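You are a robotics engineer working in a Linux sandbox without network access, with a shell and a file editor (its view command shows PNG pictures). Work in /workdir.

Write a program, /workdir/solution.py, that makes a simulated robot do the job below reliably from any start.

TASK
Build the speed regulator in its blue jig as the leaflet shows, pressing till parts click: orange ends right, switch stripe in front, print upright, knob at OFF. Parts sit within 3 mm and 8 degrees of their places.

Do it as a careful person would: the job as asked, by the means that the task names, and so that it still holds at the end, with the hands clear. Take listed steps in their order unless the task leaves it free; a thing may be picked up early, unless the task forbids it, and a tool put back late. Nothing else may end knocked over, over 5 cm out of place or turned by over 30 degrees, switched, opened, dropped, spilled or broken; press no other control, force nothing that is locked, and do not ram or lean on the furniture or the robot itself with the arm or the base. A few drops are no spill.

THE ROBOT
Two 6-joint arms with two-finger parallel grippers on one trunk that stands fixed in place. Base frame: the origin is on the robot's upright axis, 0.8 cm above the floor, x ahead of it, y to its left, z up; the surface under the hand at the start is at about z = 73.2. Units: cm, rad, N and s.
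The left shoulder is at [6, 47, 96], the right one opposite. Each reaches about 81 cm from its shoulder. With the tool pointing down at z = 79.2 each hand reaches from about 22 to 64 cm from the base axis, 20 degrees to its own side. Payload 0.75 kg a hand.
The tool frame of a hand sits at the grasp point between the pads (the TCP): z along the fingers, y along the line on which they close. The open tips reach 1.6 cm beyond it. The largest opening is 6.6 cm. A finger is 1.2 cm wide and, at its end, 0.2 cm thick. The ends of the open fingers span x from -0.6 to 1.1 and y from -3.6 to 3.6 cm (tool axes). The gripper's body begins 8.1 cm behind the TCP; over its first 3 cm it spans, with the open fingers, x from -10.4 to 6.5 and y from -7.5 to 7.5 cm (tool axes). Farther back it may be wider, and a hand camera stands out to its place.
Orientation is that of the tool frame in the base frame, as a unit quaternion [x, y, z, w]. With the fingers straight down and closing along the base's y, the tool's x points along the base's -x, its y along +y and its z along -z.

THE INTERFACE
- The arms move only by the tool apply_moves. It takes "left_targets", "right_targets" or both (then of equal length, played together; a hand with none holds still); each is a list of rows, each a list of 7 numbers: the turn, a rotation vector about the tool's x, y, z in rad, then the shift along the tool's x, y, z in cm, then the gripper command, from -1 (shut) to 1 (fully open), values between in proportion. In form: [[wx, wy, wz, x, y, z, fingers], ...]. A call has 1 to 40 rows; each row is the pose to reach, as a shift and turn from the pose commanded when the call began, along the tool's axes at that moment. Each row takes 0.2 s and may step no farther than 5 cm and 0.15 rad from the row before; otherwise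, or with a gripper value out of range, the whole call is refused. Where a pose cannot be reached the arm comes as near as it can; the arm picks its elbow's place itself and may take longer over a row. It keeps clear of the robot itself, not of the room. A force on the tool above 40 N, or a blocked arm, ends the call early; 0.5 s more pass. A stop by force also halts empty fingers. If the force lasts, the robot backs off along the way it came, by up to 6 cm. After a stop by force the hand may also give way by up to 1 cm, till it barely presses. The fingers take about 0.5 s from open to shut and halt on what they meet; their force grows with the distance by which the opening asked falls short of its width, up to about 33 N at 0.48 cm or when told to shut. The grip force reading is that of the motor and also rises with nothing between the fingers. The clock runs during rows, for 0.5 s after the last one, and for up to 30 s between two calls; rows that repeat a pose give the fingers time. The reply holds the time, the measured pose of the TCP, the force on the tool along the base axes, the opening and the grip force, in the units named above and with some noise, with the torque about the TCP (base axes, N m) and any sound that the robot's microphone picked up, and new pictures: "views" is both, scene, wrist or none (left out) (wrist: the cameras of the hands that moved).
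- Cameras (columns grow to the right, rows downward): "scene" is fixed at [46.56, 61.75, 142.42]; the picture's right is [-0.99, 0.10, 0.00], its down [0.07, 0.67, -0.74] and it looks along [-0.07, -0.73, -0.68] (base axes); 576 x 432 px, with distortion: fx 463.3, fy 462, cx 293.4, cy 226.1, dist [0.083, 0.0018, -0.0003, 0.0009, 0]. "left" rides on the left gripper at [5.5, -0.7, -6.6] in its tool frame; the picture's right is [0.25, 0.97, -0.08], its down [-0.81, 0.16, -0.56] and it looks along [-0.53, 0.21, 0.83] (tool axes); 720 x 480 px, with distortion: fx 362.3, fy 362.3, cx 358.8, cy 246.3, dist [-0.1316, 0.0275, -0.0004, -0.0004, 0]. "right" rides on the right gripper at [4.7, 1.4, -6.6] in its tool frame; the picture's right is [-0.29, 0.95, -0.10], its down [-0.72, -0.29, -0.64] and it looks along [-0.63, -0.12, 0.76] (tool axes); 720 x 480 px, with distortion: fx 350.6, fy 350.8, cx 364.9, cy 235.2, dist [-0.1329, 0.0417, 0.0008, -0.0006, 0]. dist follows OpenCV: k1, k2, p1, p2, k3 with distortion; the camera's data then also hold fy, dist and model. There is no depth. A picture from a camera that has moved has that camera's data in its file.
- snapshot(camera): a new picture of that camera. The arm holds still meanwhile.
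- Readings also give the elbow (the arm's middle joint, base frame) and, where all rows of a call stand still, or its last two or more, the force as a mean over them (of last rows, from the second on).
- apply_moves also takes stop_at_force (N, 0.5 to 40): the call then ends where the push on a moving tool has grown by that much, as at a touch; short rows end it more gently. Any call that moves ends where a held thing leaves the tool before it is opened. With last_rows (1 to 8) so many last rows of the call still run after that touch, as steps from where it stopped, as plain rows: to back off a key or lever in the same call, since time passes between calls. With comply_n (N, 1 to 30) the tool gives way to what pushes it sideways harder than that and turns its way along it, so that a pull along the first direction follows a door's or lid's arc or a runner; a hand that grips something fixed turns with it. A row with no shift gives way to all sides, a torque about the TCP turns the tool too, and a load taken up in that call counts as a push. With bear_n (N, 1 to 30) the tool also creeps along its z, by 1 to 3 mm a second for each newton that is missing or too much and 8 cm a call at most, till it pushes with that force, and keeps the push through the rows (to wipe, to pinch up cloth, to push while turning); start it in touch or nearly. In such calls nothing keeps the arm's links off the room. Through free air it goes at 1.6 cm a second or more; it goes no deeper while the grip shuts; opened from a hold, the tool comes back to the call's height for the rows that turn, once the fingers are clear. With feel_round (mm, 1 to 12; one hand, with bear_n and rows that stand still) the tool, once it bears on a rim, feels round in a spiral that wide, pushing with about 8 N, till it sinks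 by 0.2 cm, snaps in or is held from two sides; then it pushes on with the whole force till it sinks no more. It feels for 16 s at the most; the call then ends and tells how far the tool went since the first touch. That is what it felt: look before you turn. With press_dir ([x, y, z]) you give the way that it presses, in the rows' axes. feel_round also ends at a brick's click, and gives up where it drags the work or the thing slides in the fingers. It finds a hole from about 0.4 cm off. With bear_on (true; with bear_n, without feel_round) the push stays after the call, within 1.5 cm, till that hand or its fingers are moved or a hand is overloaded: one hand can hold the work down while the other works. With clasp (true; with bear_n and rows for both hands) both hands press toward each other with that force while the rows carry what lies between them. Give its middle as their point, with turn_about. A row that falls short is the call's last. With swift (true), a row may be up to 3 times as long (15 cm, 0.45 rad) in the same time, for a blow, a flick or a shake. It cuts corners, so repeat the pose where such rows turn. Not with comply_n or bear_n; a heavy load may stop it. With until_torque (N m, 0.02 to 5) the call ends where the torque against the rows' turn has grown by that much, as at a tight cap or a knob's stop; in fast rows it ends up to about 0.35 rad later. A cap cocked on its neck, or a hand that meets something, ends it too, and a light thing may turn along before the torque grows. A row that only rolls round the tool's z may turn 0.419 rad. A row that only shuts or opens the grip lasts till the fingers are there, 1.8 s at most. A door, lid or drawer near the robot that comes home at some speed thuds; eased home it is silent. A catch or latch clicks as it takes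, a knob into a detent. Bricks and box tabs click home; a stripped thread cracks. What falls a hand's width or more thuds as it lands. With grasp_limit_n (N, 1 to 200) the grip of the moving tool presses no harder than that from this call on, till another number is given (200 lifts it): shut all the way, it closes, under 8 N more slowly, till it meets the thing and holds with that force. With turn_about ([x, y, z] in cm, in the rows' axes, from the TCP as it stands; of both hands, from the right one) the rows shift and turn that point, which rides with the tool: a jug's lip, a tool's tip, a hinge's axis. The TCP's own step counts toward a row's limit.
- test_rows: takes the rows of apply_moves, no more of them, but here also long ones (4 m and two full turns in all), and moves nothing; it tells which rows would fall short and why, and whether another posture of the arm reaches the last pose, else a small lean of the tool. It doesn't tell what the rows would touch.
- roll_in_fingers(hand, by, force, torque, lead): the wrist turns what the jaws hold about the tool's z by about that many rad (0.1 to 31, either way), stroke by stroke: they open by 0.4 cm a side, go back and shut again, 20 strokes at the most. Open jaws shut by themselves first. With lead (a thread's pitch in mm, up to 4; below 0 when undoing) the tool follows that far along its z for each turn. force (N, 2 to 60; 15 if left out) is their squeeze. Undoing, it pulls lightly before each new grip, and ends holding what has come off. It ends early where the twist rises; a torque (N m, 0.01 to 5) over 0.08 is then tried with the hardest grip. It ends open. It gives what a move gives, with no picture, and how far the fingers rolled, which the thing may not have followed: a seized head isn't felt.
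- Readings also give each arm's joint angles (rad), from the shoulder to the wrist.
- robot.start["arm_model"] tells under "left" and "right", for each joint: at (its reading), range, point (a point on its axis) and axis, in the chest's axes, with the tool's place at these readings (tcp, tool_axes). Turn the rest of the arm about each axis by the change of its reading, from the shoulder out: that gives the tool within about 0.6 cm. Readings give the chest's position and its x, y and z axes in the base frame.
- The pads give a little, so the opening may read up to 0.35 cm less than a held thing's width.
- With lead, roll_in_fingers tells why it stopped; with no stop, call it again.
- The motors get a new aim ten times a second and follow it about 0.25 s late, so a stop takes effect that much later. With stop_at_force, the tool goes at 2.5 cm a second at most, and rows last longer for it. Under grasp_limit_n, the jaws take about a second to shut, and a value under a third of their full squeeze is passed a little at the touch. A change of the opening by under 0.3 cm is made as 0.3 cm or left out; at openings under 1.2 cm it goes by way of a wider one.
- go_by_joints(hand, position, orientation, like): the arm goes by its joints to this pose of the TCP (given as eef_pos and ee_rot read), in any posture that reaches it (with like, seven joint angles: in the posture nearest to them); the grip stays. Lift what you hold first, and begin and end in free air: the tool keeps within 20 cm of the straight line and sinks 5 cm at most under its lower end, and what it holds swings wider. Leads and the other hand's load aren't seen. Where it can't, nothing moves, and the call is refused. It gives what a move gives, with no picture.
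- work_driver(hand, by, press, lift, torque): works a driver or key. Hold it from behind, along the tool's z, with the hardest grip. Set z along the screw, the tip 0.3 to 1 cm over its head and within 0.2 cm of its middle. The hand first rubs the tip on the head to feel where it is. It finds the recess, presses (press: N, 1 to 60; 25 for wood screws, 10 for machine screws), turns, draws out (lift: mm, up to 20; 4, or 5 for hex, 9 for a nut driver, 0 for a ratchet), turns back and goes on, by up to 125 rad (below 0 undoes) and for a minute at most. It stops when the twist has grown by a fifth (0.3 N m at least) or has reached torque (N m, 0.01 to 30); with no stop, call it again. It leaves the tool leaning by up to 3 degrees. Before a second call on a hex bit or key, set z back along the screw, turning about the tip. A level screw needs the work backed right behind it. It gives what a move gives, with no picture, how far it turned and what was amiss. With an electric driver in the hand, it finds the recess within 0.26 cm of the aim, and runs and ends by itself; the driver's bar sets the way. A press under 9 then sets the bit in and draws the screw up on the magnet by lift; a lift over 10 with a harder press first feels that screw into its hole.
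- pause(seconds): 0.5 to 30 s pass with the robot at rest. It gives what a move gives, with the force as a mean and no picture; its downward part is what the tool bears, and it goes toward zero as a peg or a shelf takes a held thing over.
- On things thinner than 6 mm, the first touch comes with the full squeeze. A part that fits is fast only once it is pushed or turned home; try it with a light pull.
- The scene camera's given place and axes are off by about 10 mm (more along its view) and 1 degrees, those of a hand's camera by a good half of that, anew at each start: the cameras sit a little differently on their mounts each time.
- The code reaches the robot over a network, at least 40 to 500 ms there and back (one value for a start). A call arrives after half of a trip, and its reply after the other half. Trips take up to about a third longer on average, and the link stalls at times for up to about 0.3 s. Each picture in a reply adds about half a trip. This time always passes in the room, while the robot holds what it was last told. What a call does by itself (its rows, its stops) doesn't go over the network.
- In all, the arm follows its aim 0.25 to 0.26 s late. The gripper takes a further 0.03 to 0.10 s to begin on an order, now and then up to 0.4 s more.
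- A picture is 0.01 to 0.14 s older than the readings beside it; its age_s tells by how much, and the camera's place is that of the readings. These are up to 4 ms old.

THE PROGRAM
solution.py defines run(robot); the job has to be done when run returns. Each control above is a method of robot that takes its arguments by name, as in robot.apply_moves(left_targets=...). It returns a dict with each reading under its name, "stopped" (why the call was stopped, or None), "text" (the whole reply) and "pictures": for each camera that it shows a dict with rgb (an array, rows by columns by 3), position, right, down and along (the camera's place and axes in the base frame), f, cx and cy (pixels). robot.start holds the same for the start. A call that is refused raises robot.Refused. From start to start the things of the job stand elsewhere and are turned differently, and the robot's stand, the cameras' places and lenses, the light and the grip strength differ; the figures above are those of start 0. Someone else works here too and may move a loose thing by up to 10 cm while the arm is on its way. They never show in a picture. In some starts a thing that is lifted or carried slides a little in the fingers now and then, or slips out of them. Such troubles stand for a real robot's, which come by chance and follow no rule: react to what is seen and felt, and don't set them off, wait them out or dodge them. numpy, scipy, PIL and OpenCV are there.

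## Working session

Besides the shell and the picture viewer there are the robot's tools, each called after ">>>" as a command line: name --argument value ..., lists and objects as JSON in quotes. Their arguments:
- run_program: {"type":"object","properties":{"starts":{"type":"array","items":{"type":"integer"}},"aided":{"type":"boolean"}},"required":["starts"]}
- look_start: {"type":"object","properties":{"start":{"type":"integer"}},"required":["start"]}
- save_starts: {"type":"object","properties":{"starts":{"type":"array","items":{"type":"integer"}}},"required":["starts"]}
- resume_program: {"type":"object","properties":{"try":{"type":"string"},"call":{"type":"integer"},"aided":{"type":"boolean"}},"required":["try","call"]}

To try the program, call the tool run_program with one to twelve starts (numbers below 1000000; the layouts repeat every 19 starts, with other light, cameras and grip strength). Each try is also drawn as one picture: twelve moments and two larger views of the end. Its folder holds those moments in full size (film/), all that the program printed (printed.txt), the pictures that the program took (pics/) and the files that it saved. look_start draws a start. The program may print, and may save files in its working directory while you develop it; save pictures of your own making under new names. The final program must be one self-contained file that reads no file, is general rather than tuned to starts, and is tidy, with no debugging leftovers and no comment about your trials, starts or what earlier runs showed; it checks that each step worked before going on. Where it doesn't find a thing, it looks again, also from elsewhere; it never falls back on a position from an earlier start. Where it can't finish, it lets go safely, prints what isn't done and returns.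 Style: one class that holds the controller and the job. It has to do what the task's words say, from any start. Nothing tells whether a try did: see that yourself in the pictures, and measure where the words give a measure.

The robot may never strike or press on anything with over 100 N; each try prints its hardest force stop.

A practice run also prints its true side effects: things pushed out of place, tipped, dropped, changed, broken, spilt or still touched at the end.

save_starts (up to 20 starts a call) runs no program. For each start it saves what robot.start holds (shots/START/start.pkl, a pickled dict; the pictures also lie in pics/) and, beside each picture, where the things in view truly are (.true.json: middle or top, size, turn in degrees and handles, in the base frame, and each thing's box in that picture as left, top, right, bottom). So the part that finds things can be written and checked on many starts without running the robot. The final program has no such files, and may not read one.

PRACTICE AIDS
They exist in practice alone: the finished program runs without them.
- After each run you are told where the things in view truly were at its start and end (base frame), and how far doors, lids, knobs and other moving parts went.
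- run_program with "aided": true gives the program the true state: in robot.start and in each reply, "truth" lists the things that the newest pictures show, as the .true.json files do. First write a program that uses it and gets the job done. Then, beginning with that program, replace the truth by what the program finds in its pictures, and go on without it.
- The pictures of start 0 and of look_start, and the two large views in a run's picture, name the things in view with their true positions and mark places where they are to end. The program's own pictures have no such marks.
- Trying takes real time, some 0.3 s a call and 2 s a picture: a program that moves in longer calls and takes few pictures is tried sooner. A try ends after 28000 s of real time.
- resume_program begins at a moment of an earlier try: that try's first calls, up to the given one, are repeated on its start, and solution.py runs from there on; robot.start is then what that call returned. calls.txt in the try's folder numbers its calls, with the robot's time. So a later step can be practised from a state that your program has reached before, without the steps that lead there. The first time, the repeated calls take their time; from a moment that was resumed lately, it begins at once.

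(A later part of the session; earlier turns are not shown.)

```bash
cd /workdir && cat src/e_arm.py src/f_find.py src/g_plan.py src/l_consts.py
```

```text
# ---------------------------------------------------------------- arm geometry

JOINTS = [0, 1, 3, 4, 5, 6]             # the readings list a seventh joint that is fixed
LINK_MASSES = np.array([0.0, 0.79, 0.32, 0.41, 0.12, 0.6])
STIFFNESS = np.array([160, 265, 380, 50, 100, 50.0])            # N m / rad
FRICTION = np.array([2.5, 6.8, 7.5, 3.5, 4.5, 4.0]) / 1000      # rad
LOAD_FRICTION = np.array([0, 1.8, 0, 0, 0, 0]) / 1000           # rad / N m
DROOP = np.array([0, 2.2, 1.0, 0, 8.0, 0]) / 1000               # rad / N m


def arm_geometry(start, hand):
    model = start["arm_model"][hand]
    points = np.array(model["point"]) + (0, 0, round(start["chest position"][2], 1))
    low, high = np.array(model["range"])[JOINTS].T
    return Record(shoulder=points[1], side=np.sign(model["axis"][0][2]), low=low, high=high,
                  upper=np.hypot(30, 6), crook=np.arctan2(6, 30), fore=30.0,
                  hand=norm(np.subtract(model["tcp"], model["point"][5])))


def forward(geo, q):
    """The tool's pose, and a point on and the direction of each joint's axis."""
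    s = geo.side
    links = (geo.shoulder, (0, 0, 0), (0, 0, geo.upper), (geo.fore, 0, 0), (0, 0, 0), (0, 0, 0))
    turns = (s * q[0], q[1] + geo.crook, q[2] - geo.crook - np.pi / 2, s * q[3], q[4], s * q[5])
    R, at = np.eye(3), np.zeros(3)
    points, axes = np.zeros((6, 3)), np.zeros((6, 3))
    for j, (k, sign) in enumerate(((2, s), (1, 1), (1, 1), (0, s), (1, 1), (0, s))):
        points[j] = at = at + R @ links[j]
        axes[j] = sign * R[:, k]
        u, v, c, d = (k + 1) % 3, (k + 2) % 3, np.cos(turns[j]), np.sin(turns[j])
        R[:, u], R[:, v] = c * R[:, u] + d * R[:, v], c * R[:, v] - d * R[:, u]
    T = np.eye(4)
    T[:3] = np.column_stack([-R[:, 2], R[:, 1], R[:, 0], at + geo.hand * R[:, 0]])
    return T, points, axes


def backward(geo, T):
    """Joint angles for one tool pose or a stack of them (elbow up, wrist bent down)."""
    s = geo.side
    x, y, z = (T[..., :3, k] for k in range(3))
    wrist = T[..., :3, 3] - geo.hand * z - geo.shoulder
    d = np.clip(norm(wrist), 5, geo.upper + geo.fore)
    heading = np.arctan2(wrist[..., 1], wrist[..., 0])
    slant = np.arctan2(norm(wrist[..., :2]), wrist[..., 2])
    upper = slant - np.arccos(np.clip((geo.upper ** 2 + d * d - geo.fore ** 2) / (2 * geo.upper * d), -1, 1))
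    fore = slant + np.arccos(np.clip((geo.fore ** 2 + d * d - geo.upper ** 2) / (2 * geo.fore * d), -1, 1))
    e1 = np.stack([np.sin(fore) * np.cos(heading), np.sin(fore) * np.sin(heading), np.cos(fore)], -1)
    e2 = np.stack([-np.sin(heading), np.cos(heading), 0 * heading], -1)
    e3 = np.cross(e1, e2)
    return np.stack([s * heading, upper - geo.crook, fore - upper + geo.crook,
                     s * np.arctan2((z * e2).sum(-1), -(z * e3).sum(-1)),
                     np.arccos(np.clip((z * e1).sum(-1), -1, 1)),
                     s * np.arctan2((y * e1).sum(-1), -(x * e1).sum(-1))], -1)


def weight_torques(T, points, axes):
    """Torque (N m) that the arm's own weight puts on each joint."""
    centres = np.array([points[0], 0.33 * points[1] + 0.67 * points[2], 0.65 * points[2] + 0.35 * points[3],
                        0.17 * points[2] + 0.83 * points[3], *carry(T, [(0, 0, -15.3), (-1, 0, -9)])])
    moments = np.cumsum((LINK_MASSES[:, None] * centres)[::-1], 0)[::-1]
    moments -= np.cumsum(LINK_MASSES[::-1])[::-1, None] * points
    return -0.0981 * (axes[:, 0] * moments[:, 1] - axes[:, 1] * moments[:, 0])


def read_joints(geo, reply, hand):
    """Joint angles, sharpened beyond their rounding by the readings of the tool and the elbow."""
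    q = np.array(reply[hand + "_joint angles"])[JOINTS]
    T, points, axes = forward(geo, q)
    turn = Rotation.from_quat(reply[hand + "_ee_rot"]) * Rotation.from_matrix(T[:3, :3].T)
    elbow = np.cross(axes, points[2] - points).T * (1, 1, 0, 0, 0, 0)
    A = np.vstack([np.eye(6) / 1e-3, np.cross(axes, T[:3, 3] - points).T / 0.005, elbow / 0.012, axes.T / 7e-4])
    b = np.concatenate([np.zeros(6), (reply[hand + "_eef_pos"] - T[:3, 3]) / 0.005,
                        (reply[hand + "_elbow"] - points[2]) / 0.012, turn.as_rotvec() / 7e-4])
    return q + np.linalg.lstsq(A, b, rcond=None)[0]


def trailing(geo, q, way):
    """By how much each joint's aim has to lead it, from its weight and its friction, when it goes that way."""
    torques = weight_torques(*forward(geo, q))
    return way * (FRICTION + LOAD_FRICTION * np.abs(torques)) - DROOP * torques


def joint_room(geo, q):
    """The least distance (rad) of the joints from their stops and from a straight elbow or wrist."""
    low = np.maximum(geo.low, (-9, -9, 0.35, -2, 0.2, -9))
    high = np.minimum(geo.high, (9, 9, 2.6, 2, 2.1, 9))
    return np.minimum(q - low, high - q).min(-1) - 0.02


def joint_steps(geo, start, end):
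    """Joint angles up to end, in steps that a row may take."""
    for count in itertools.count(1):
        steps = [start + (end - start) * k / count for k in range(count + 1)]
        poses = [forward(geo, q)[0] for q in steps]
        changes = np.array([to_six(inv(a) @ b) for a, b in zip(poses, poses[1:])])
        if norm(changes[:, :3]).max() < 0.14 and norm(changes[:, 3:]).max() < 4.5:
            return steps[1:]


# ---------------------------------------------------------------- finding things in a picture
# Here a view also holds camera (its pose in the base frame) and blinds (the bodies that only hide others).

BENCH = np.stack(np.meshgrid(np.arange(22, 80, 0.3), np.arange(-56, 56, 0.3), [0.0]), -1)[:, :, 0]


def backdrop(view, rays, blur, known):
    """For a grid of rays: the tone against the table's, its square beyond what known things explain,
    and whether the blinds leave them free."""
    seen = tone(colours_at(view, rays, blur)) - smooth_terms(np.clip(rays, -1.5, 1.5)) @ view.ground
    bodies = [*view.blinds, *known]
    inside = in_picture(view, rays) & (norm(rays) < 1.7)
    owner, face = cast(rays[inside], bodies)
    rest, free = seen.copy(), inside.copy()
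    rest[inside] -= tone(shades(owner, face, bodies, view.up, TABLE)) - tone(TABLE)
    free[inside] = (owner < 0) | (owner >= len(view.blinds))
    return seen, np.square(rest).sum(-1), cv2.erode(np.float32(free), np.ones((3, 3)))


def stencil(view, form, T, rays, others=()):
    """How a shape should look along a grid of rays: its tones, where it is, and a rim round that."""
    bodies = [(form, T), *others]
    owner, face = cast(rays.reshape(-1, 2), bodies)
    own = np.float32(owner == 0).reshape(rays.shape[:2])
    tones = (tone(shades(owner, face, bodies, view.up, TABLE)) - tone(TABLE)).reshape(*own.shape, 3)
    return tones * own[..., None], own, cv2.dilate(own, np.ones((7, 7))) - own


def blur_for(pixels_apart):
    return 0.5 if pixels_apart < 1.6 else 1.0 if pixels_apart < 3.2 else 2.0


def spots(view, thing, level, known, count):
    """The likeliest places of a thing on the bench: its colours there and not round about."""
    points = BENCH + (0, 0, level + 1)
    seen, rest, free = backdrop(view, rays_to(carry(inv(view.camera), points)), 1.0, known)
    free *= unit(view.camera[:3, 3] - points)[..., 2] > 0.5
    colours = np.unique(thing.form.colours, axis=0) if thing.name in ("board", "switch") else thing.form.colours[:1]
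    off = np.min([np.square(seen - tone(0.85 * c) + tone(TABLE)).sum(-1) for c in colours], 0)
    alike, clutter = np.maximum((rest - off) / (rest + off + 0.01), 0), np.clip(rest / 0.05 - 0.5, 0, 1)

    def total(values, size):
        return cv2.boxFilter(values * free, -1, (int(size / 0.6) * 2 + 1,) * 2, normalize=False)

    width, inner = np.sqrt(thing.size[0] * thing.size[1]), 2 * thing.radius + 1.5
    score = (total(alike, width) / (int(width / 0.6) * 2 + 1) ** 2
             - 0.7 * (total(clutter, inner + 4) - total(clutter, inner) + 10)
             / (total(1, inner + 4) - total(1, inner) + 10))
    peaks = np.flatnonzero((score == cv2.dilate(score, np.ones((int(width / 0.3) * 2 + 5,) * 2))) & (score > 0.05))
    return points.reshape(-1, 3)[peaks[np.argsort(-score.ravel()[peaks])[:count]]]


def resting(form, face, heading, place):
    """The pose of a shape that lies on that face, turned to heading, with its middle over place."""
    T = spin(z=heading) @ face
    corners = carry(T, form.corners)
    middle = carry(T, form.solids[0].corners.mean(0))
    return slide(*(place - (middle[0], middle[1], corners[:, 2].min()))) @ T


def placements(view, thing, spot, poses, known):
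    """Slides each of the poses (base frame) about over the spot; the best of each as (score, pose)."""
    pitch = max(thing.radius, 0.8 * thing.height) / 15
    ticks = np.arange(-31, 32) * pitch
    points = spot + np.stack(np.meshgrid(ticks, ticks, [0.0]), -1)[:, :, 0]
    eye = inv(view.camera)
    rays = rays_to(carry(eye, points))
    seen, rest, free = backdrop(view, rays, blur_for(pitch * view.f[0] / norm(carry(eye, spot))), known)
    layers = np.dstack([seen * free[..., None], (rest - np.square(seen).sum(-1)) * free])
    found = []
    for W in poses:
        tones, own, rim = stencil(view, thing.form, eye @ W, rays[8:-8, 8:-8])
        gain = (cv2.matchTemplate(layers, np.dstack([2 * tones, own]), cv2.TM_CCORR)
                - cv2.matchTemplate(free, np.square(tones).sum(-1), cv2.TM_CCORR))
        score = gain / (cv2.matchTemplate(rest * free, own + rim, cv2.TM_CCORR) + 0.1 * np.square(tones).sum() + 1e-3)
        i, j = np.unravel_index(score.argmax(), score.shape)
        found.append((score[i, j], slide((j - 8) * pitch, (i - 8) * pitch) @ W))
    return found


def rays_over(view, form, T, count):
    """A grid of rays that covers a shape, and the blur that suits it."""
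    seen = rays_to(carry(T, form.corners))
    low, high = np.clip(seen.min(0), -1.4, 1.3), np.clip(seen.max(0), -1.3, 1.4)
    pitch = np.sqrt(np.prod(high - low)) / count
    ticks = [np.arange(a - 3 * pitch, b + 3 * pitch, pitch) for a, b in zip(low, high)]
    return np.stack(np.meshgrid(*ticks), -1), blur_for(pitch * view.f[0])


def agreement(view, form, T, known):
    """The share of what is unexplained in and round a shape's outline that the shape explains,
    and the share of the shape that is in sight."""
    rays, blur = rays_over(view, form, T, 30)
    seen, rest, free = backdrop(view, rays, blur, known)
    whole = stencil(view, form, T, rays)[1].sum()
    tones, own, rim = stencil(view, form, T, rays, known)
    gain = ((rest - np.square(seen - tones).sum(-1)) * own * free).sum()
    return gain / ((rest * (own + rim) * free).sum() + 1e-3), (own * free).sum() / max(whole, 1)


def best_turn(view, form, T, turns, known=()):
    """Of turns that leave the outline the same, the one whose markings match, and by how much it wins."""
    rays, blur = rays_over(view, form, T, 60)
    seen, _, free = backdrop(view, rays, blur, ())
    drawn = [stencil(view, form, T @ turn, rays, known) for turn in turns]
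    inside = (cv2.erode(np.min([own for _, own, _ in drawn], 0), np.ones((3, 3))) * free) > 0
    if inside.sum() < 50:
        return turns[0], 0.0
    looks = np.array([cv2.GaussianBlur(tones, (0, 0), 0.7)[inside] for tones, _, _ in drawn])
    errors = seen[inside] - looks
    errors = np.square(errors - np.median(errors, axis=(0, 1))).sum((1, 2))
    best = errors.argmin()
    apart = np.square(looks - looks[best]).sum((1, 2))
    rivals = apart >= 0.6 * apart.max()
    return turns[best], ((errors - errors[best]) / (apart + 0.5))[rivals].min()


def search(view, thing, level, known, faces=(np.eye(4),), count=3):
    """Fits of a thing at its likeliest places in a picture, the best first."""
    eye, others, fits = inv(view.camera), [*view.blinds, *known], []
    for spot in spots(view, thing, level, known, count):
        found = []
        for face in faces:
            span = 2 * np.pi / thing.turns if thing.small and face[2, 2] > 0.9 else 2 * np.pi
            rises = (0, RACK_HEIGHT) if thing.name in ("backplate", "board") else (0,)
            poses = [resting(thing.form, face, heading, spot + (0, 0, rise - 1))
                     for heading in np.arange(0, span - 0.01, np.pi / (8 if thing.small else 12)) for rise in rises]
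            found += sorted(placements(view, thing, spot, poses, known), key=lambda f: -f[0])[:2]
        for score, W in found:
            if score > max(0.15, 0.75 * max(s for s, _ in found)):
                reaches = (5, 3, 2, 2) if thing.small else (14, 8, 8, 5, 3, 2)
                fit = refine(view, thing.form, eye @ W, level_certainty(W, 0.05, 0.4, 2, 0.7), others, reaches)
                fit.agreement, fit.shown = agreement(view, thing.form, fit.T, known)
                fit.merit = fit.score * max(fit.agreement, 0) * min(2 * fit.shown, 1)
                fit.view, fit.W = view, view.camera @ fit.T
                fits.append(fit)
    return sorted(fits, key=lambda fit: -fit.merit)


def level_certainty(W, tilt, heading, place, height):
    """Information matrix, in its own frame, of a pose W that is known thus along the base's axes."""
    A = np.kron(np.eye(2), W[:3, :3])
    return A.T @ certainty(np.array([tilt, tilt, heading]), np.array([place, place, height])) @ A


def find_fingers(view, opening, mount):
    """The fingers' pose in their hand's camera, which sits near mount."""
    form, told = fingers(opening), inv(mount)
    starts = sorted((s for z in np.arange(-1.5, 1.6, 0.3) for s in shifts(view, form, slide(z=z) @ told, 60, count=1)),
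                    key=lambda s: -s[0])
    return max((refine(view, form, T, certainty(0.006, 0.4), reaches=(14, 8, 5, 3, 2), anchor=told)
                for _, T in starts[:2]), key=lambda fit: fit.score)


def paper_map(view):
    """The picture at a quarter of its size: 1 where it shows paper, -1 where it shows the bare table."""
    rays = rays_at(view, np.stack(np.meshgrid(*(np.arange(0, n, 4) for n in view.size)), -1))
    seen = tone(colours_at(view, rays, 2.0)) - smooth_terms(rays) @ view.ground
    paper = (seen[..., 0] > -0.25) & (np.abs(seen[..., 1] - 0.27) < 0.17) & (np.abs(seen[..., 2] - 0.1) < 0.22)
    return np.float32(paper) - (norm(seen * (1, 2, 2)) < 0.17)


def leaflet_scores(view, places, level):
    """How well a picture bears out the leaflet at each (x, y, heading): paper on it, table next to it."""
    on = [(x, 0.5 * z, z) for x in np.linspace(-20.3, 20.3, 15) for z in (0.5, 2, 5, 10)]
    off = [(x, y, 0) for x in np.linspace(-20, 20, 15) for y in (-0.6, -2)]
    off += [(x, 0.5 * z, z) for x in (-24, -21.8, 21.8, 24) for z in (0.5, 2, 5)]
    x, y, z = np.array(on + off).T
    cos, sin = np.cos(places[:, 2:]), np.sin(places[:, 2:])
    points = np.stack([places[:, :1] + cos * x - sin * y, places[:, 1:2] + sin * x + cos * y, level + z + 0 * cos], -1)
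    uv = np.float32(pixels(view, rays_to(carry(inv(view.camera), points))) / 4)
    return cv2.remap(view.paper, uv, None, cv2.INTER_LINEAR) @ np.repeat([1, -0.7], [len(on), len(off)])


def find_leaflet(views, level, near, reach):
    """The leaflet's x, y and heading within reach of near, and its score."""
    ticks = np.array(list(itertools.product(np.linspace(-1, 1, 17), repeat=3)))
    for share in (1, 0.15):
        places = near + ticks * reach * share
        scores = sum(leaflet_scores(view, places, level) for view in views) - norm(ticks)
        near = places[scores.argmax()]
    return near, scores.max()


# ---------------------------------------------------------------- holds and clearances

def hand_points(opening, camera):
    """Points on the hand in the tool frame, and the room that each needs."""
    points = []
    for side, z in itertools.product(SIDES, (1.6, 1.25, 0.9, 0.5, 0, -0.6, -1.3, -2.1, -3)):
        a, b, c, d = np.array(finger_section(side, opening, z))
        points += [*np.linspace(a, d, 4), *np.linspace(b, c, 4)]
    bulk = [(x, side * (opening / 2 + y), -3.5) for x in (-1.8, 0, 1.8) for side in SIDES for y in (2.5, 4)]
    bulk += itertools.product(np.linspace(-10.4, 6.5, 8), np.linspace(-7.5, 7.5, 7), [-8.1])
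    bulk += itertools.product((-11, 0, 7), (-7.5, 0, 7.5), [-14])
    bulk += [camera + step for step in itertools.product((-1, 1.5), (-1.5, 1.5), (-2, 0.5))]
    return np.array(points + bulk), np.repeat([0.0, 0.7], [len(points), len(bulk)])


def distances(points, obstacles, level):
    """How far points are from the table and from obstacles (shape, pose), up to 3 cm."""
    gap = np.minimum(points[..., 2] - level, 3.0)
    for form, W in obstacles:
        local = carry(inv(W), points)
        near = ((local > form.corners.min(0) - 3) & (local < form.corners.max(0) + 3)).all(-1)
        beyond = np.float32(local[near]) @ np.float32(form.planes[:, :3].T) - np.float32(form.planes[:, 3])
        gap[near] = np.minimum(gap[near], np.maximum.reduceat(beyond, form.face_at[:-1], axis=1).min(1))
    return gap


def carry_all(poses, points):
    return np.swapaxes(poses[..., :3, :3] @ points.T + poses[..., :3, 3:], -1, -2)


def holds(part, W):
    """The ways to take a part that lies at W: the tool's pose in the part's frame before and after gripping."""
    found, upright = [], W[2, 2] > 0.8
    for hold, side in itertools.product(part.grips, SIDES):
        across, middle = side * W[:3, :3] @ hold.axis, carry(W, hold.middle)
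        if abs(across[2]) > 0.35:
            continue
        down = unit(across * across[2] - UP)
        depth = hold.middle[2] - hold.floor if upright else middle[2] - carry(W, part.form.corners)[:, 2].min() - 0.15
        tilted = slide(*middle) @ pose(np.cross(across, down) * hold.tilt) @ slide(*-middle)
        for lean in np.radians(np.arange(-52, 53, 4)):
            along = pose(across * lean)[:3, :3] @ down
            tip = middle + 0.4 * (along - np.cos(lean) * down) + down * min(0.5, depth - 0.5 * abs(np.sin(lean)))
            T = np.eye(4)
            T[:3, :3] = np.column_stack([np.cross(across, along), across, along])
            T[:3, 3] = tip - T[:3, :3] @ TIP
            found.append(Record(before=inv(W) @ tilted @ T, T=inv(W) @ T, width=hold.width, cost=hold.cost))
    return found


def levelled(W):
    """W without the slight tilt that only comes from measuring."""
    axis = W[:3, np.abs(W[2, :3]).argmax()]
    turn = np.cross(axis * np.sign(axis[2]), UP)
    return slide(*W[:3, 3]) @ pose(turn * (norm(turn) < 0.06)) @ slide(*-W[:3, 3]) @ W


# ---------------------------------------------------------------- the controller and the job

OPEN = 6.6
TAKING_GAP, LEAVING_GAP = 1.4, 0.9      # how much wider than a part the fingers open on the table and at a seat
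TABLE_HEIGHT = 73.8                     # a first guess; the cameras measure it
PAD = slide(*TIP) @ slide(z=-0.4)       # where the fingers bear on a part, in the tool frame
PRESS_REACH = np.array([0, 0.06, 0, 0, 0, 0])       # how far a full press aims beyond the joints' angles
# Things in the order in which they are looked for, with the least merit of a find.
LEAST_MERIT = {"jig": 0.3, "cover": 0.38, "backplate": 0.33, "board": 0.18, "red capacitor": 0.42,
               "yellow capacitor": 0.42, "blue capacitor": 0.42, "knob": 0.3, "switch": 0.18}
FIELD = np.array(list(itertools.product(np.arange(27, 73, 2), np.arange(-48, 49, 2), [1.0])))
```

```bash
cd /workdir && cat src/m_class.py src/n_map.py src/o_move.py
```

```text
class RegulatorBuilder:
    """Keeps a map of the bench and of the arms' errors, moves the arms and builds the regulator."""

    def __init__(self, robot):
        self.robot = robot
        self.x, self.sigma, self.covariance = np.zeros(0), np.zeros(0), np.zeros((0, 0))
        self.sightings = []
        self.table = self.frame(None, slide(z=TABLE_HEIGHT), (0, 0, 0, 0, 0, 1.5))
        self.arms = [self.new_arm(hand) for hand in ("left", "right")]
        self.things = {k.name: Record(**vars(k), frame=None, state="lost", clicked=False, last_seen=(45, 0))
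                       for k in (JIG, *PARTS)}
        self.jig = self.things["jig"]
        self.leaflet, self.racks, self.clicks = None, [], 0

    def new_arm(self, hand):
        start = self.robot.start
        geo = arm_geometry(start, hand)
        q = read_joints(geo, start, hand)
        mount = inv(forward(geo, q)[0]) @ as_view(start["pictures"][hand]).given
        return Record(name=hand, geo=geo, q=q, aim=q.copy(), way=np.zeros(6), opening=OPEN,
                      width=start[hand + "_grip_width"], told_mount=mount, mount=mount, held=None, parked=False,
                      force=np.zeros(3),
                      base=self.frame(None, slide(*geo.shoulder), (0.004,) * 3 + (0.2,) * 3),
                      offsets=self.unknowns([0.04] * 6), sag=self.unknowns([0, 0.001, 0.002, 0.01, 0.01, 0.01]),
                      flange=self.unknowns([0.008] * 3 + [0.1] * 3))

    # ------------------------------------------------------------ the map: one fit over all sightings

    def unknowns(self, sigma):
        """Adds unknowns, zero for now with these standard deviations, and tells where they stand."""
        sigma = np.maximum(sigma, 1e-5)
        at = len(self.x) + np.arange(len(sigma))
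        self.x, self.sigma = np.append(self.x, 0 * sigma), np.append(self.sigma, sigma)
        self.covariance = np.pad(self.covariance, (0, len(sigma)))
        self.covariance[at, at] = sigma ** 2
        return at

    def frame(self, parent, nominal, sigma):
        """An uncertain pose in its parent frame, or without a parent in the base frame."""
        return Record(parent=parent, nominal=nominal, at=self.unknowns(sigma))

    def chain(self, frame):
        """A frame's pose, the unknowns that it rests on, and the motion that each of them gives it."""
        T, at, motions = self.chain(frame.parent) if frame.parent else (np.eye(4), frame.at[:0], np.zeros((6, 0)))
        x = self.x[frame.at]
        T = T @ frame.nominal @ slide(*x[3:])
        return T @ spin(*x[:3]), np.concatenate([at, frame.at]), np.hstack([motions, adjoint(T)])

    def tool_chain(self, arm, q, torques):
        B, at, motions = self.chain(arm.base)
        B = B @ slide(*-arm.geo.shoulder)
        T, points, axes = forward(arm.geo, q + self.x[arm.offsets] + self.x[arm.sag] * torques)
        joints = adjoint(B) @ np.vstack([axes.T, np.cross(points, axes).T])
        return (B @ T @ to_pose(self.x[arm.flange]), np.concatenate([at, arm.offsets, arm.sag, arm.flange]),
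                np.hstack([motions, joints, joints * torques, adjoint(B @ T)]))

    def camera_chain(self, shot):
        T, at, motions = self.tool_chain(shot.arm, shot.q, shot.torques)
        return (T @ to_pose(self.x[shot.at]) @ shot.arm.mount, np.concatenate([at, shot.at]),
                np.hstack([motions, adjoint(T)]))

    def seen_from(self, shot, frame, camera=None):
        """A frame's pose in a shot's camera, with its unknowns and their motions in that frame."""
        T, at, motions = self.chain(frame)
        C, camera_at, camera_motions = camera or self.camera_chain(shot)
        return inv(C) @ T, np.concatenate([at, camera_at]), adjoint(inv(T)) @ np.hstack([motions, -camera_motions])

    def where(self, thing):
        return self.tool(thing.holder) @ thing.in_hand if thing.state == "held" else self.chain(thing.frame)[0]

    def tool(self, arm):
        """Where the fingers truly are."""
        return self.tool_chain(arm, arm.q, weight_torques(*forward(arm.geo, arm.q)))[0]

    def level(self):
        return self.chain(self.table)[0][2, 3]

    def joints_for(self, arm, T):
        """Joint readings at which the fingers are truly at T (one pose or a stack)."""
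        B = self.chain(arm.base)[0] @ slide(*-arm.geo.shoulder)
        q = backward(arm.geo, inv(B) @ T @ inv(to_pose(self.x[arm.flange]))) - self.x[arm.offsets]
        return q - self.x[arm.sag] * weight_torques(*forward(arm.geo, q)) if q.ndim == 1 else q

    def note(self, shot, thing, fit):
        root, bias = evidence(fit, thing.radius)
        self.sightings.append(Record(shot=shot, frame=thing.frame, back=inv(fit.T), root=root, bias=bias, misfit=0.0))

    def solve(self, rounds=2, doubt=1.0):
        """Gauss-Newton steps on all unknowns; with doubt 1 a sighting far off counts for next to nothing."""
        for _ in range(rounds):
            H, slope, cameras = np.diag(self.sigma ** -2.0), self.x / self.sigma ** 2, {}
            for s in self.sightings:
                if id(s.shot) not in cameras:
                    cameras[id(s.shot)] = self.camera_chain(s.shot)
                T, at, motions = self.seen_from(s.shot, s.frame, cameras[id(s.shot)])
                errors, J = s.root @ to_six(s.back @ T) + s.bias, s.root @ motions
                s.misfit = errors @ errors
                weight = (1 + s.misfit / 20) ** -doubt
                H[np.ix_(at, at)] += weight * J.T @ J
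                slope[at] += weight * J.T @ errors
            scale = np.outer(self.sigma, self.sigma)
            self.covariance = np.linalg.inv(H * scale) * scale
            self.x = self.x - self.covariance @ slope

    # ------------------------------------------------------------ moving

    def send(self, arm, aims, opening=None):
        """Plays joint aims as rows; False if the robot ended the move early."""
        arm.opening = arm.opening if opening is None else min(opening, OPEN)
        for first in range(0, len(aims), 40):
            batch = aims[first:first + 40]
            origin = inv(forward(arm.geo, arm.aim)[0])
            rows = [[*map(float, to_six(origin @ forward(arm.geo, q)[0])), float(2 * arm.opening / OPEN - 1)]
                    for q in batch]
            reply = self.robot.apply_moves(**{arm.name + "_targets": rows})
            arm.q, arm.aim = read_joints(arm.geo, reply, arm.name), batch[-1]
            arm.width, arm.force = reply[arm.name + "_grip_width"], np.array(reply[arm.name + "_force"])
            self.clicks += any(word in str(reply.get("heard")) for word in ("snap", "click"))
            if reply["stopped"] or "out of reach" in reply["text"]:
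                arm.aim = arm.q.copy()
                return False
        return True

    def follow(self, arm, path, opening=None, trust=1.0):
        """Goes along joint angles, aiming ahead of each joint by as much as it trails.

        Where the arm ends tells anew what it has been told; trust is how much that counts."""
        aims, turned = [arm.aim], arm.q
        for q in path:
            moved = np.abs(q - turned) > 0.001
            arm.way, turned = np.where(moved, np.sign(q - turned), arm.way), np.where(moved, q, turned)
            aims += joint_steps(arm.geo, aims[-1], q + trailing(arm.geo, q, arm.way))
        done = self.send(arm, aims[1:] + aims[-1:], opening)
        if done:
            arm.aim = arm.aim + trust * (arm.q + trailing(arm.geo, arm.q, arm.way) - arm.aim)
        return done

    def line(self, arm, start, goal, step=3.0):
        """Joint angles that take the tool straight from the joint angles start to the pose goal."""
        end = self.joints_for(arm, goal)
        a, b = forward(arm.geo, start)[0][:3, 3], forward(arm.geo, end)[0][:3, 3]
        count = int(max(norm(b - a) / step, np.abs(end - start).max() / 0.11)) + 1
        path = []
        for t in np.arange(1, count) / count:
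            q = start + t * (end - start)
            T = forward(arm.geo, q)[0]
            T[:3, 3] = a + t * (b - a)
            straight = backward(arm.geo, T)
            path.append(straight if joint_room(arm.geo, straight) > 0 and np.abs(straight - q).max() < 1 else q)
        return path + [end]

    def obstacles(self, but=None):
        things = [(t.form, self.where(t)) for t in self.things.values() if t is not but and t.frame]
        return things + self.racks + self.leaflets()

    def leaflets(self):
        if self.leaflet is None:
            return []
        x, y, heading = self.leaflet
        return [(LEAFLET, slide(x, y, self.level()) @ spin(z=heading))]

    def clearance(self, arm, poses, opening, but=None, load=None):
        """For each tool pose, the room that is left round the hand and the load's points."""
        points, room = hand_points(opening, arm.mount[:3, 3])
        if load is not None:
            points, room = np.vstack([points, load]), np.append(room, np.zeros(len(load)))
        return (distances(carry_all(poses, points), self.obstacles(but), self.level()) - room).min(-1)

    def load_points(self, arm):
        """Points over the box of what the hand holds, in the tool frame."""
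        if not arm.held:
            return np.zeros((0, 3))
        low, high = arm.held.form.corners.min(0), arm.held.form.corners.max(0)
        ticks = [np.linspace(a, b, int(b - a) + 2) for a, b in zip(low, high)]
        return carry(arm.held.in_hand, list(itertools.product(*ticks)))

    def travel(self, arm, goal, opening=None):
        """Goes up, over whatever is in the way and down to goal, with the other hand out of the way."""
        for other in self.arms:
            if other is not arm:
                self.park(other)
        arm.parked = False
        return self.cross(arm, goal, opening)

    def cross(self, arm, goal, opening):
        here, load = self.tool(arm), self.load_points(arm)
        lowest = [carry(T, [TIP, *load])[:, 2].min() - self.level() for T in (here, goal)]
        routes = []
        for inward, height in itertools.product((0, 6, 12), (5, 6.5, 8, 11, 15)):
            up, over = (slide(z=max(height - low, 0)) @ T for low, T in zip(lowest, (here, goal)))
            stops = [slide(x=-inward) @ T for T in (up, over) if inward and T[0, 3] > 45] + [over]
            rise = self.line(arm, arm.q, up, 1.5)
            across = rise[-1:]
            for T in stops:
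                across += self.line(arm, across[-1], T, 2.5)
            dense = np.linspace(across[:-1], across[1:], 3, endpoint=False).reshape(-1, 6)
            poses = np.array([self.tool_chain(arm, q, 0)[0] for q in dense])
            room = self.clearance(arm, poses, arm.width if arm.held else OPEN, arm.held, load).min()
            routes.append((room, rise + across + self.line(arm, across[-1], goal, 1.5)))
            if room > 1.4:
                break
        return self.follow(arm, max(routes, key=lambda route: route[0])[1], opening)

    def station(self, arm, x, y, height, lean=0.0, heading=0.0):
        """A tool pose over the arm's own side of the bench."""
        side = np.sign(arm.geo.shoulder[1])
        return slide(x, side * y, self.level() + height) @ spin(z=side * heading) @ spin(y=np.pi - lean)

    def park(self, arm):
        if not arm.parked:
            arm.parked = self.cross(arm, self.station(arm, 30, 42, 24), OPEN)

    def descend(self, arm, goal, point, tolerance, opening=None):
        """Comes down to goal, every joint from one side, till the tool's point is within tolerance sideways."""
        end, top = self.joints_for(arm, goal), self.joints_for(arm, slide(z=1.2) @ goal)
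        top = end - np.sign(end - top) * np.maximum(np.abs(end - top), 0.004)
        for attempt in range(8):
            if not self.follow(arm, [top, top, *np.linspace(top, end, 5)], opening, 0.6 if attempt else 1.0):
                return False
            miss = carry(self.tool(arm), point) - carry(goal, point)
            if norm(miss * (1, 1, 0.25)) < tolerance * (1 + attempt / 5):
                break
        return True

    def nudge(self, arm, shift, step=0.25):
        """Carries the aim on by a short shift (base axes); against a stop the arm presses only lightly."""
        change = self.joints_for(arm, slide(*shift) @ self.tool(arm)) - arm.q
        count = int(norm(np.array(shift)) / step) + 1
        return self.send(arm, [arm.aim + change * min(k / count, 1) for k in range(1, count + 2)])

    def grip(self, arm, opening):
        return self.send(arm, [arm.aim] * 4, opening)

    def lead_for(self, arm, point, force):
        """How far beyond the joints their aims must lie for the tool's point to press with a force (base axes)."""
        T, _, motions = self.tool_chain(arm, arm.q, 0)
        joints = motions[:, 6:12].T
        return (np.cross(joints[:, :3], carry(T, point)) + joints[:, 3:]) @ force / 100 / STIFFNESS

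    def press(self, arm, point, most):
        """Presses straight down, ever harder, till something clicks or the force reads most; True at a click."""
        clicks, lead, force = self.clicks, self.lead_for(arm, point, -UP), 0.0
        while self.clicks == clicks and norm(arm.force) < most and force < 1.6 * most:
            more = np.clip((most - norm(arm.force)) / 2, 3, 7)
            force += more
            if not self.send(arm, [arm.aim + lead * more * share for share in (0.5, 1, 1)]):
                break
        return self.clicks > clicks

    def relax(self, arm):
        """Takes the push off, leaving the arm where it is."""
        arm.way = np.zeros(6)
        self.send(arm, list(np.linspace(arm.aim, arm.q + trailing(arm.geo, arm.q, arm.way), 4)))
```

```bash
cd /workdir && cat src/p_see.py src/q_plan.py
```

```text
    # ------------------------------------------------------------ seeing

    def picture(self, arm):
        view = as_view(self.robot.snapshot(camera=arm.name)["pictures"][arm.name])
        q = backward(arm.geo, view.given @ inv(arm.told_mount))
        view.shot = Record(arm=arm, q=q, torques=weight_torques(*forward(arm.geo, q)),
                           at=self.unknowns([0.0015] * 3 + [0.025] * 3))
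        view.fingers, view.paper = fingers(arm.width), paper_map(view)
        return self.refresh(view)

    def refresh(self, view):
        """Brings a view's camera up to date with the map."""
        view.camera = self.camera_chain(view.shot)[0]
        view.up = view.camera[2, :3]
        view.blinds = [(view.fingers, inv(view.shot.arm.mount))]
        view.blinds += [(form, inv(view.camera) @ W) for form, W in self.leaflets()]
        return view

    def bodies(self, view, but):
        """The known things that may show in a view, as (shape, pose in its camera)."""
        shown = []
        for thing in self.things.values():
            if thing is not but and thing.state != "lost":
                T = inv(view.camera) @ self.where(thing)
                if T[2, 3] > 1 and (np.abs(T[:2, 3]) - 2 * thing.radius < 0.6 * T[2, 3] * view.size / view.f).all():
                    shown.append((thing.form, T))
        return shown

    def track(self, view, thing):
        """Measures a thing where the map expects it: True if it is there, False if not, None if hidden."""
        T, at, motions = self.seen_from(self.refresh(view).shot, thing.frame)
        if T[2, 3] < 3:
            return None
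        known = self.bodies(view, thing)
        others = [*view.blinds, *known]
        line = outline(view, thing.form, T, others, most=150)
        if len(line.points) * line.spacing < (50 if thing.small else 150):
            return None
        spread = 4 * motions @ self.covariance[np.ix_(at, at)] @ motions.T + np.linalg.inv(certainty(0.01, 0.06))
        sway = edge_errors(view, line, T, 0)[1]
        reach = min(1.5 * np.sqrt(np.einsum("ni,ij,nj->n", sway, spread, sway).max()), 70)
        starts = [T] + ([S for _, S in shifts(view, thing.form, T, reach, others)] if reach > 6 else [])
        reaches = (14, 8, 5, 3, 2) if reach > 20 and not thing.small else (5, 3, 2, 2)
        fit = max((refine(view, thing.form, S, np.linalg.inv(spread), others, reaches, T) for S in starts),
                  key=lambda fit: fit.score * np.sqrt(fit.length))
        fit.agreement, fit.shown = agreement(view, thing.form, fit.T, known)
        thing.fit = fit
        if ((fit.score > 0.35 and fit.score * fit.agreement > 0.15 and fit.shown > 0.25)
                or (fit.score > (0.7 if thing.state == "loose" else 0.5) and fit.length > 200)):
            self.note(view.shot, thing, fit)
            if reach > 8:
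                self.solve(2, 0.5)
            return True
        return False if fit.shown > 0.5 and fit.agreement < 0.3 else None

    def track_load(self, view):
        """Measures how the held part sits in the fingers; False if it can't be made out."""
        arm, part = view.shot.arm, view.shot.arm.held
        T, to_pad = inv(arm.mount) @ part.in_hand, inv(part.in_hand) @ PAD
        rolling = np.diag([0, 0, 0.01 * (part.turns > 4), 0, 0, 0])
        steady, sliding = (np.linalg.inv(adjoint(to_pad) @ np.diag(np.square(sigma)) @ adjoint(to_pad).T + rolling)
                           for sigma in ((0.01, 0.015, 0.01, 0.05, 0.02, 0.04), (0.03, 0.2, 0.03, 0.25, 0.04, 0.3)))
        others = [*view.blinds, *self.bodies(view, part)]
        turned = [T @ to_pad @ spin(y=angle) @ inv(to_pad) for angle in np.arange(-0.36, 0.4, 0.12)]
        starts = sorted((s for S in turned for s in shifts(view, part.form, S, 30, others, 1)), key=lambda s: -s[0])
        fit = max((refine(view, part.form, S, sliding, others, (5, 3, 2, 2), T) for _, S in [(0, T), *starts[:2]]),
                  key=lambda fit: fit.score * np.sqrt(fit.length))
        part.fit = fit
        if fit.score < 0.3:
            return False
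        root, bias = evidence(fit, part.radius)
        errors = root @ to_six(inv(T) @ fit.T) - bias
        for prior in steady, sliding:
            change = np.linalg.solve(root.T @ root + prior, root.T @ errors)
            if errors @ (errors - root @ change) < 20:
                break
        part.in_hand = part.in_hand @ to_pose(change)
        return True

    def lay(self, thing, W):
        """Enters a thing in the map as lying near the pose W."""
        if thing is self.jig:
            thing.frame = self.frame(self.table, slide(*W[:2, 3]) @ spin(z=yaw_of(W)), (0, 0, 1, 10, 10, 0))
            thing.state = "fitted"
        else:
            thing.frame, thing.state = self.frame(None, W, (0.15,) * 3 + (3,) * 3), "loose"

    def ground(self, part):
        """Ties a part that stands flat on the table or on a rack to that level."""
        W, frame = self.where(part), part.frame
        for height in (0,) if part.small else (0, RACK_HEIGHT):
            if not frame.parent and abs(W[2, 3] - self.level() - height) < 0.4 and tilt_of(W) < 0.2 / part.radius:
                frame.parent, frame.nominal = self.table, slide(*W[:2, 3], height) @ spin(z=yaw_of(W))
                self.x[frame.at], self.sigma[frame.at] = 0, (0.002, 0.002, 0.2, 3, 3, 0.06 if height else 0.01)
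                self.solve()

    def settle(self):
        """Enters the fitted parts anew at their seats, where each has a little play."""
        for part in self.things.values():
            if part.state == "fitted" and part is not self.jig:
                base = self.things[part.base]
                part.frame = self.frame(base.frame, self.nearest_seat(part), (0.002, 0.002, 0.012, 0.04, 0.04, 0.02))

    def find(self, thing, views):
        """Looks for a thing all over these views and enters it in the map."""
        fits = [fit for view in views
                for fit in search(self.refresh(view), thing, self.level(), self.bodies(view, thing))]
        best = max(fits, key=lambda fit: fit.merit, default=None)
        if not best or best.merit < LEAST_MERIT[thing.name]:
            return False
        self.lay(thing, best.W)
        self.note(best.view.shot, thing, best)
        self.solve(3, 0.5)
        self.read_markings(best.view, thing, best.T)
        for view in sorted(views, key=lambda v: norm(v.camera[:3, 3] - best.view.camera[:3, 3]))[1:]:
            self.track(view, thing)
        self.solve()
        self.ground(thing)
        return True

    def read_markings(self, view, thing, T):
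        """Turns a thing in the map the way that its markings show; False if they don't tell."""
        if thing.either_way or thing.name == "board":
            return True
        turns = [spin(z=2 * np.pi * k / thing.turns) for k in range(thing.turns)]
        turn, margin = best_turn(view, thing.form, T, turns, self.bodies(view, thing))
        if margin > 0.2 and turn is not turns[0]:
            fit = refine(view, thing.form, T @ turn, certainty(0.05, 0.3), view.blinds, (3, 2, 2))
            self.lay(thing, self.where(thing) @ turn)
            self.note(view.shot, thing, fit)
            self.solve()
        thing.margin = margin
        return margin > 0.2

    def sweep(self, arms, interest):
        """Takes a picture from where most of the interest (one weight for each place of FIELD) is in sight."""
        choices = []
        for arm in arms:
            lens = as_view(self.robot.start["pictures"][arm.name])
            blinds = [(fingers(OPEN - 0.6), inv(arm.mount) @ slide(z=0.4))]
            stations = itertools.product((30, 38, 46, 54), (6, 16, 26, 36), [23], (-0.15, 0.1), (-0.5, 0, 0.5))
            poses = np.array([self.station(arm, *station) for station in stations])
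            free = (joint_room(arm.geo, self.joints_for(arm, poses)) > 0.05) & (self.clearance(arm, poses, OPEN) > 2)
            here = self.tool(arm)
            for T in poses[free]:
                points = carry(inv(T @ arm.mount), FIELD + self.level() * UP)
                rays = rays_to(points)
                sight = in_picture(lens, rays, 25) & (norm(rays) < 1.5) & (cast(rays, blinds)[0] < 0)
                sight = sight * np.clip((56 - norm(points)) / 20, 0, 0.85)
                choices.append((interest @ sight * (1 - norm(T[:3, 3] - here[:3, 3]) / 200), arm, T, sight))
        _, arm, T, sight = max(choices, key=lambda choice: choice[0])
        interest *= 1 - sight
        self.travel(arm, T, OPEN)
        return self.picture(arm)

    def survey(self):
        """Looks over the bench with both hands: for the fingers, the leaflet, the jig and the parts."""
        views = []
        for arm in self.arms:
            outward = FIELD[:, 1] * np.sign(arm.geo.shoulder[1])
            interest = np.interp(outward, (-20, -5, 35, 48), (0, 1, 1, 0.2))
            own = [self.sweep([arm], interest) for _ in range(5)]
            arm.mount = inv(max((find_fingers(v, arm.width, arm.told_mount) for v in own), key=lambda f: f.score).T)
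            views += own
        self.leaflet = find_leaflet([self.refresh(v) for v in views], self.level(), (70, 0, -np.pi / 2), (16, 40, 0.7))[0]
        for name in LEAST_MERIT:
            self.find(self.things[name], views)
        self.leaflet = find_leaflet([self.refresh(v) for v in views], self.level(), self.leaflet, (6, 10, 0.2))[0]
        for part in self.things["backplate"], self.things["board"]:
            if part.frame and self.where(part)[2, 3] > self.level() + RACK_HEIGHT / 2:
                self.racks.append((RACK, self.where(part)))

    def hunt(self, thing):
        """Looks for a lost thing, first round the place where it was last, then all over the bench."""
        interest = 0.02 + np.exp(-np.square(norm(FIELD[:, :2] - thing.last_seen) / 11))
        for _ in range(16):
            if self.find(thing, [self.sweep(self.arms, interest)]):
                return
        raise RuntimeError(f"the {thing.name} is nowhere to be seen")

    def lose(self, thing):
        thing.last_seen = self.where(thing)[:2, 3]
        thing.frame, thing.state = None, "lost"

    def look(self, arm, part):
        """Measures the work in the jig and a part in a new picture; tells what came of the part."""
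        view = self.picture(arm)
        found = part.state == "held" and self.track_load(view)
        for thing in self.things.values():
            if thing.state == "fitted" and (not thing.small or thing.name == part.base):
                self.track(view, thing)
        if part.state == "loose":
            found = self.track(view, part)
        self.solve()
        return view, found

    # ------------------------------------------------------------ choosing hand, hold and way

    def strain(self, arm, poses, beyond=0.0):
        """How awkward tool poses are for an arm; infinite where it can't take them and rise from them."""
        q = self.joints_for(arm, poses)
        room = np.minimum(joint_room(arm.geo, q + beyond), joint_room(arm.geo, self.joints_for(arm, slide(z=7) @ poses)))
        lean = np.arccos(np.clip(-poses[..., 2, 2], -1, 1))
        sight = carry_all(poses, unit(TIP - arm.mount[:3, 3])[None])[..., 0, 2] - poses[..., 2, 3]
        cost = (lean / 0.45) ** 2 + 0.4 / np.minimum(sight, -0.2) ** 2 + 0.01 / (np.abs(room) + 0.01) + 0.1 * np.abs(q[..., 5]) + 0.2 * q[..., 3] ** 2
        return np.where(room > 0, cost, np.inf)

    def effort(self, arm, part, W, options, gaps, beyond=0.0, taking=False):
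        """The strain of each hold on a part at W, raised where the fingers, parted by gaps, are cramped."""
        poses = W @ np.array([hold.before if taking else hold.T for hold in options])
        widths = np.array([hold.width for hold in options])
        cost = self.strain(arm, poses, beyond) + [hold.cost for hold in options]
        for width in set(widths[cost < np.inf]):
            some = (widths == width) & (cost < np.inf)
            room = np.min([self.clearance(arm, poses[some], min(width + gap, OPEN), part) for gap in gaps], 0)
            cost[some] += np.where(room > 0.02, 0.1 / np.clip(room, 0.02, 0.5), np.inf)
        return cost

    def seats(self, part):
        """A part's poses, when fitted, in the frame of the thing that it goes on."""
        return [part.seat, part.seat @ spin(z=np.pi)] if part.either_way else [part.seat]

    def nearest_seat(self, part):
        lies = inv(self.where(self.things[part.base])) @ self.where(part)
        return max(self.seats(part), key=lambda seat: seat[:3, 0] @ lies[:3, 0])

    def off_seat(self, part):
        """How far a part is from its seat: turn and shift."""
        return to_six(inv(self.where(self.things[part.base]) @ self.nearest_seat(part)) @ self.where(part))

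    def pushes(self, part):
        """The best way for each arm to press on a part with its fingertips, the better one first."""
        options, found, W = [], [], self.where(self.things[part.base]) @ part.seat @ slide(z=0.15)
        for heading, lean in itertools.product(np.arange(24) * np.pi / 12, np.radians(np.arange(-40, 41, 5))):
            T = spin(z=heading) @ spin(y=np.pi + lean)
            point = TIP - (np.clip(5 * T[2, 0], -0.45, 0.45), 0, 0)
            options.append(Record(T=slide(z=part.push) @ T @ slide(*-point), point=point, width=part.straddle, cost=0))
        for arm in self.arms:
            cost = self.effort(arm, part, W, options, [0], 1.8 * PRESS_REACH)
            if cost.min() < np.inf:
                found.append(Record(cost=cost.min(), arm=arm, hold=options[cost.argmin()]))
        return sorted(found, key=lambda push: push.cost)

    def free_places(self, part):
        """Places on the bare table where a part can be put down and taken again."""
        places = np.array(list(itertools.product(np.arange(27 + part.radius, 56, 2.5), np.arange(-30, 31, 2.5),
                                                 [self.level()])))
        around = np.array([(r * np.cos(a), r * np.sin(a), 0.3) for a in np.arange(0, 6.2, 0.4)
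                           for r in (part.radius / 2, part.radius + 1)])
        room = distances(places[:, None] + around, self.obstacles(part), -np.inf).min(1)
        return places[room > 1], 0.5 / room[room > 1]

    def plan(self, part):
        """The best next move of a loose part: straight to its seat, or to a place for a new hold."""
        W, base = levelled(self.where(part)), self.where(self.things[part.base])
        first, later = holds(part, W), holds(part, np.eye(4))
        places, cramp = self.free_places(part)
        headings = np.arange(12) * np.pi / 6
        stops = np.array([slide(*place) @ spin(z=heading) for place in places for heading in headings])
        onward, plans, taking = np.full(len(stops), 30.0), [], {}
        for arm in self.arms:
            taking[arm.name] = self.effort(arm, part, W, first, [TAKING_GAP], taking=True)
            for seat in self.seats(part):
                cost = 0.6 * taking[arm.name] + self.effort(arm, part, base @ seat, first, (0, LEAVING_GAP), PRESS_REACH)
                plans.append(Record(cost=cost.min(), arm=arm, hold=first[cost.argmin()], seat=seat, stop=None))
                fitting = self.effort(arm, part, base @ seat, later, (0, LEAVING_GAP), PRESS_REACH)
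                for k in np.argsort(fitting)[:6]:
                    onward = np.minimum(onward, fitting[k] + 0.6 * self.strain(arm, stops @ later[k].T))
        for arm in self.arms:
            for k in np.argsort(taking[arm.name])[:min(np.isfinite(taking[arm.name]).sum(), 60)]:
                cost = (0.6 * (taking[arm.name][k] + self.strain(arm, stops @ first[k].T))
                        + onward + np.repeat(cramp, len(headings)) + 1.5)
                plans.append(Record(cost=cost.min(), arm=arm, hold=first[k], seat=None, stop=stops[cost.argmin()]))
        for plan in sorted(plans, key=lambda plan: plan.cost):
            if plan.cost < np.inf and (plan.stop is None
                                       or self.effort(plan.arm, part, plan.stop, [plan.hold], [TAKING_GAP]) < np.inf):
                return plan
        raise RuntimeError(f"no hand can get at the {part.name}")
```

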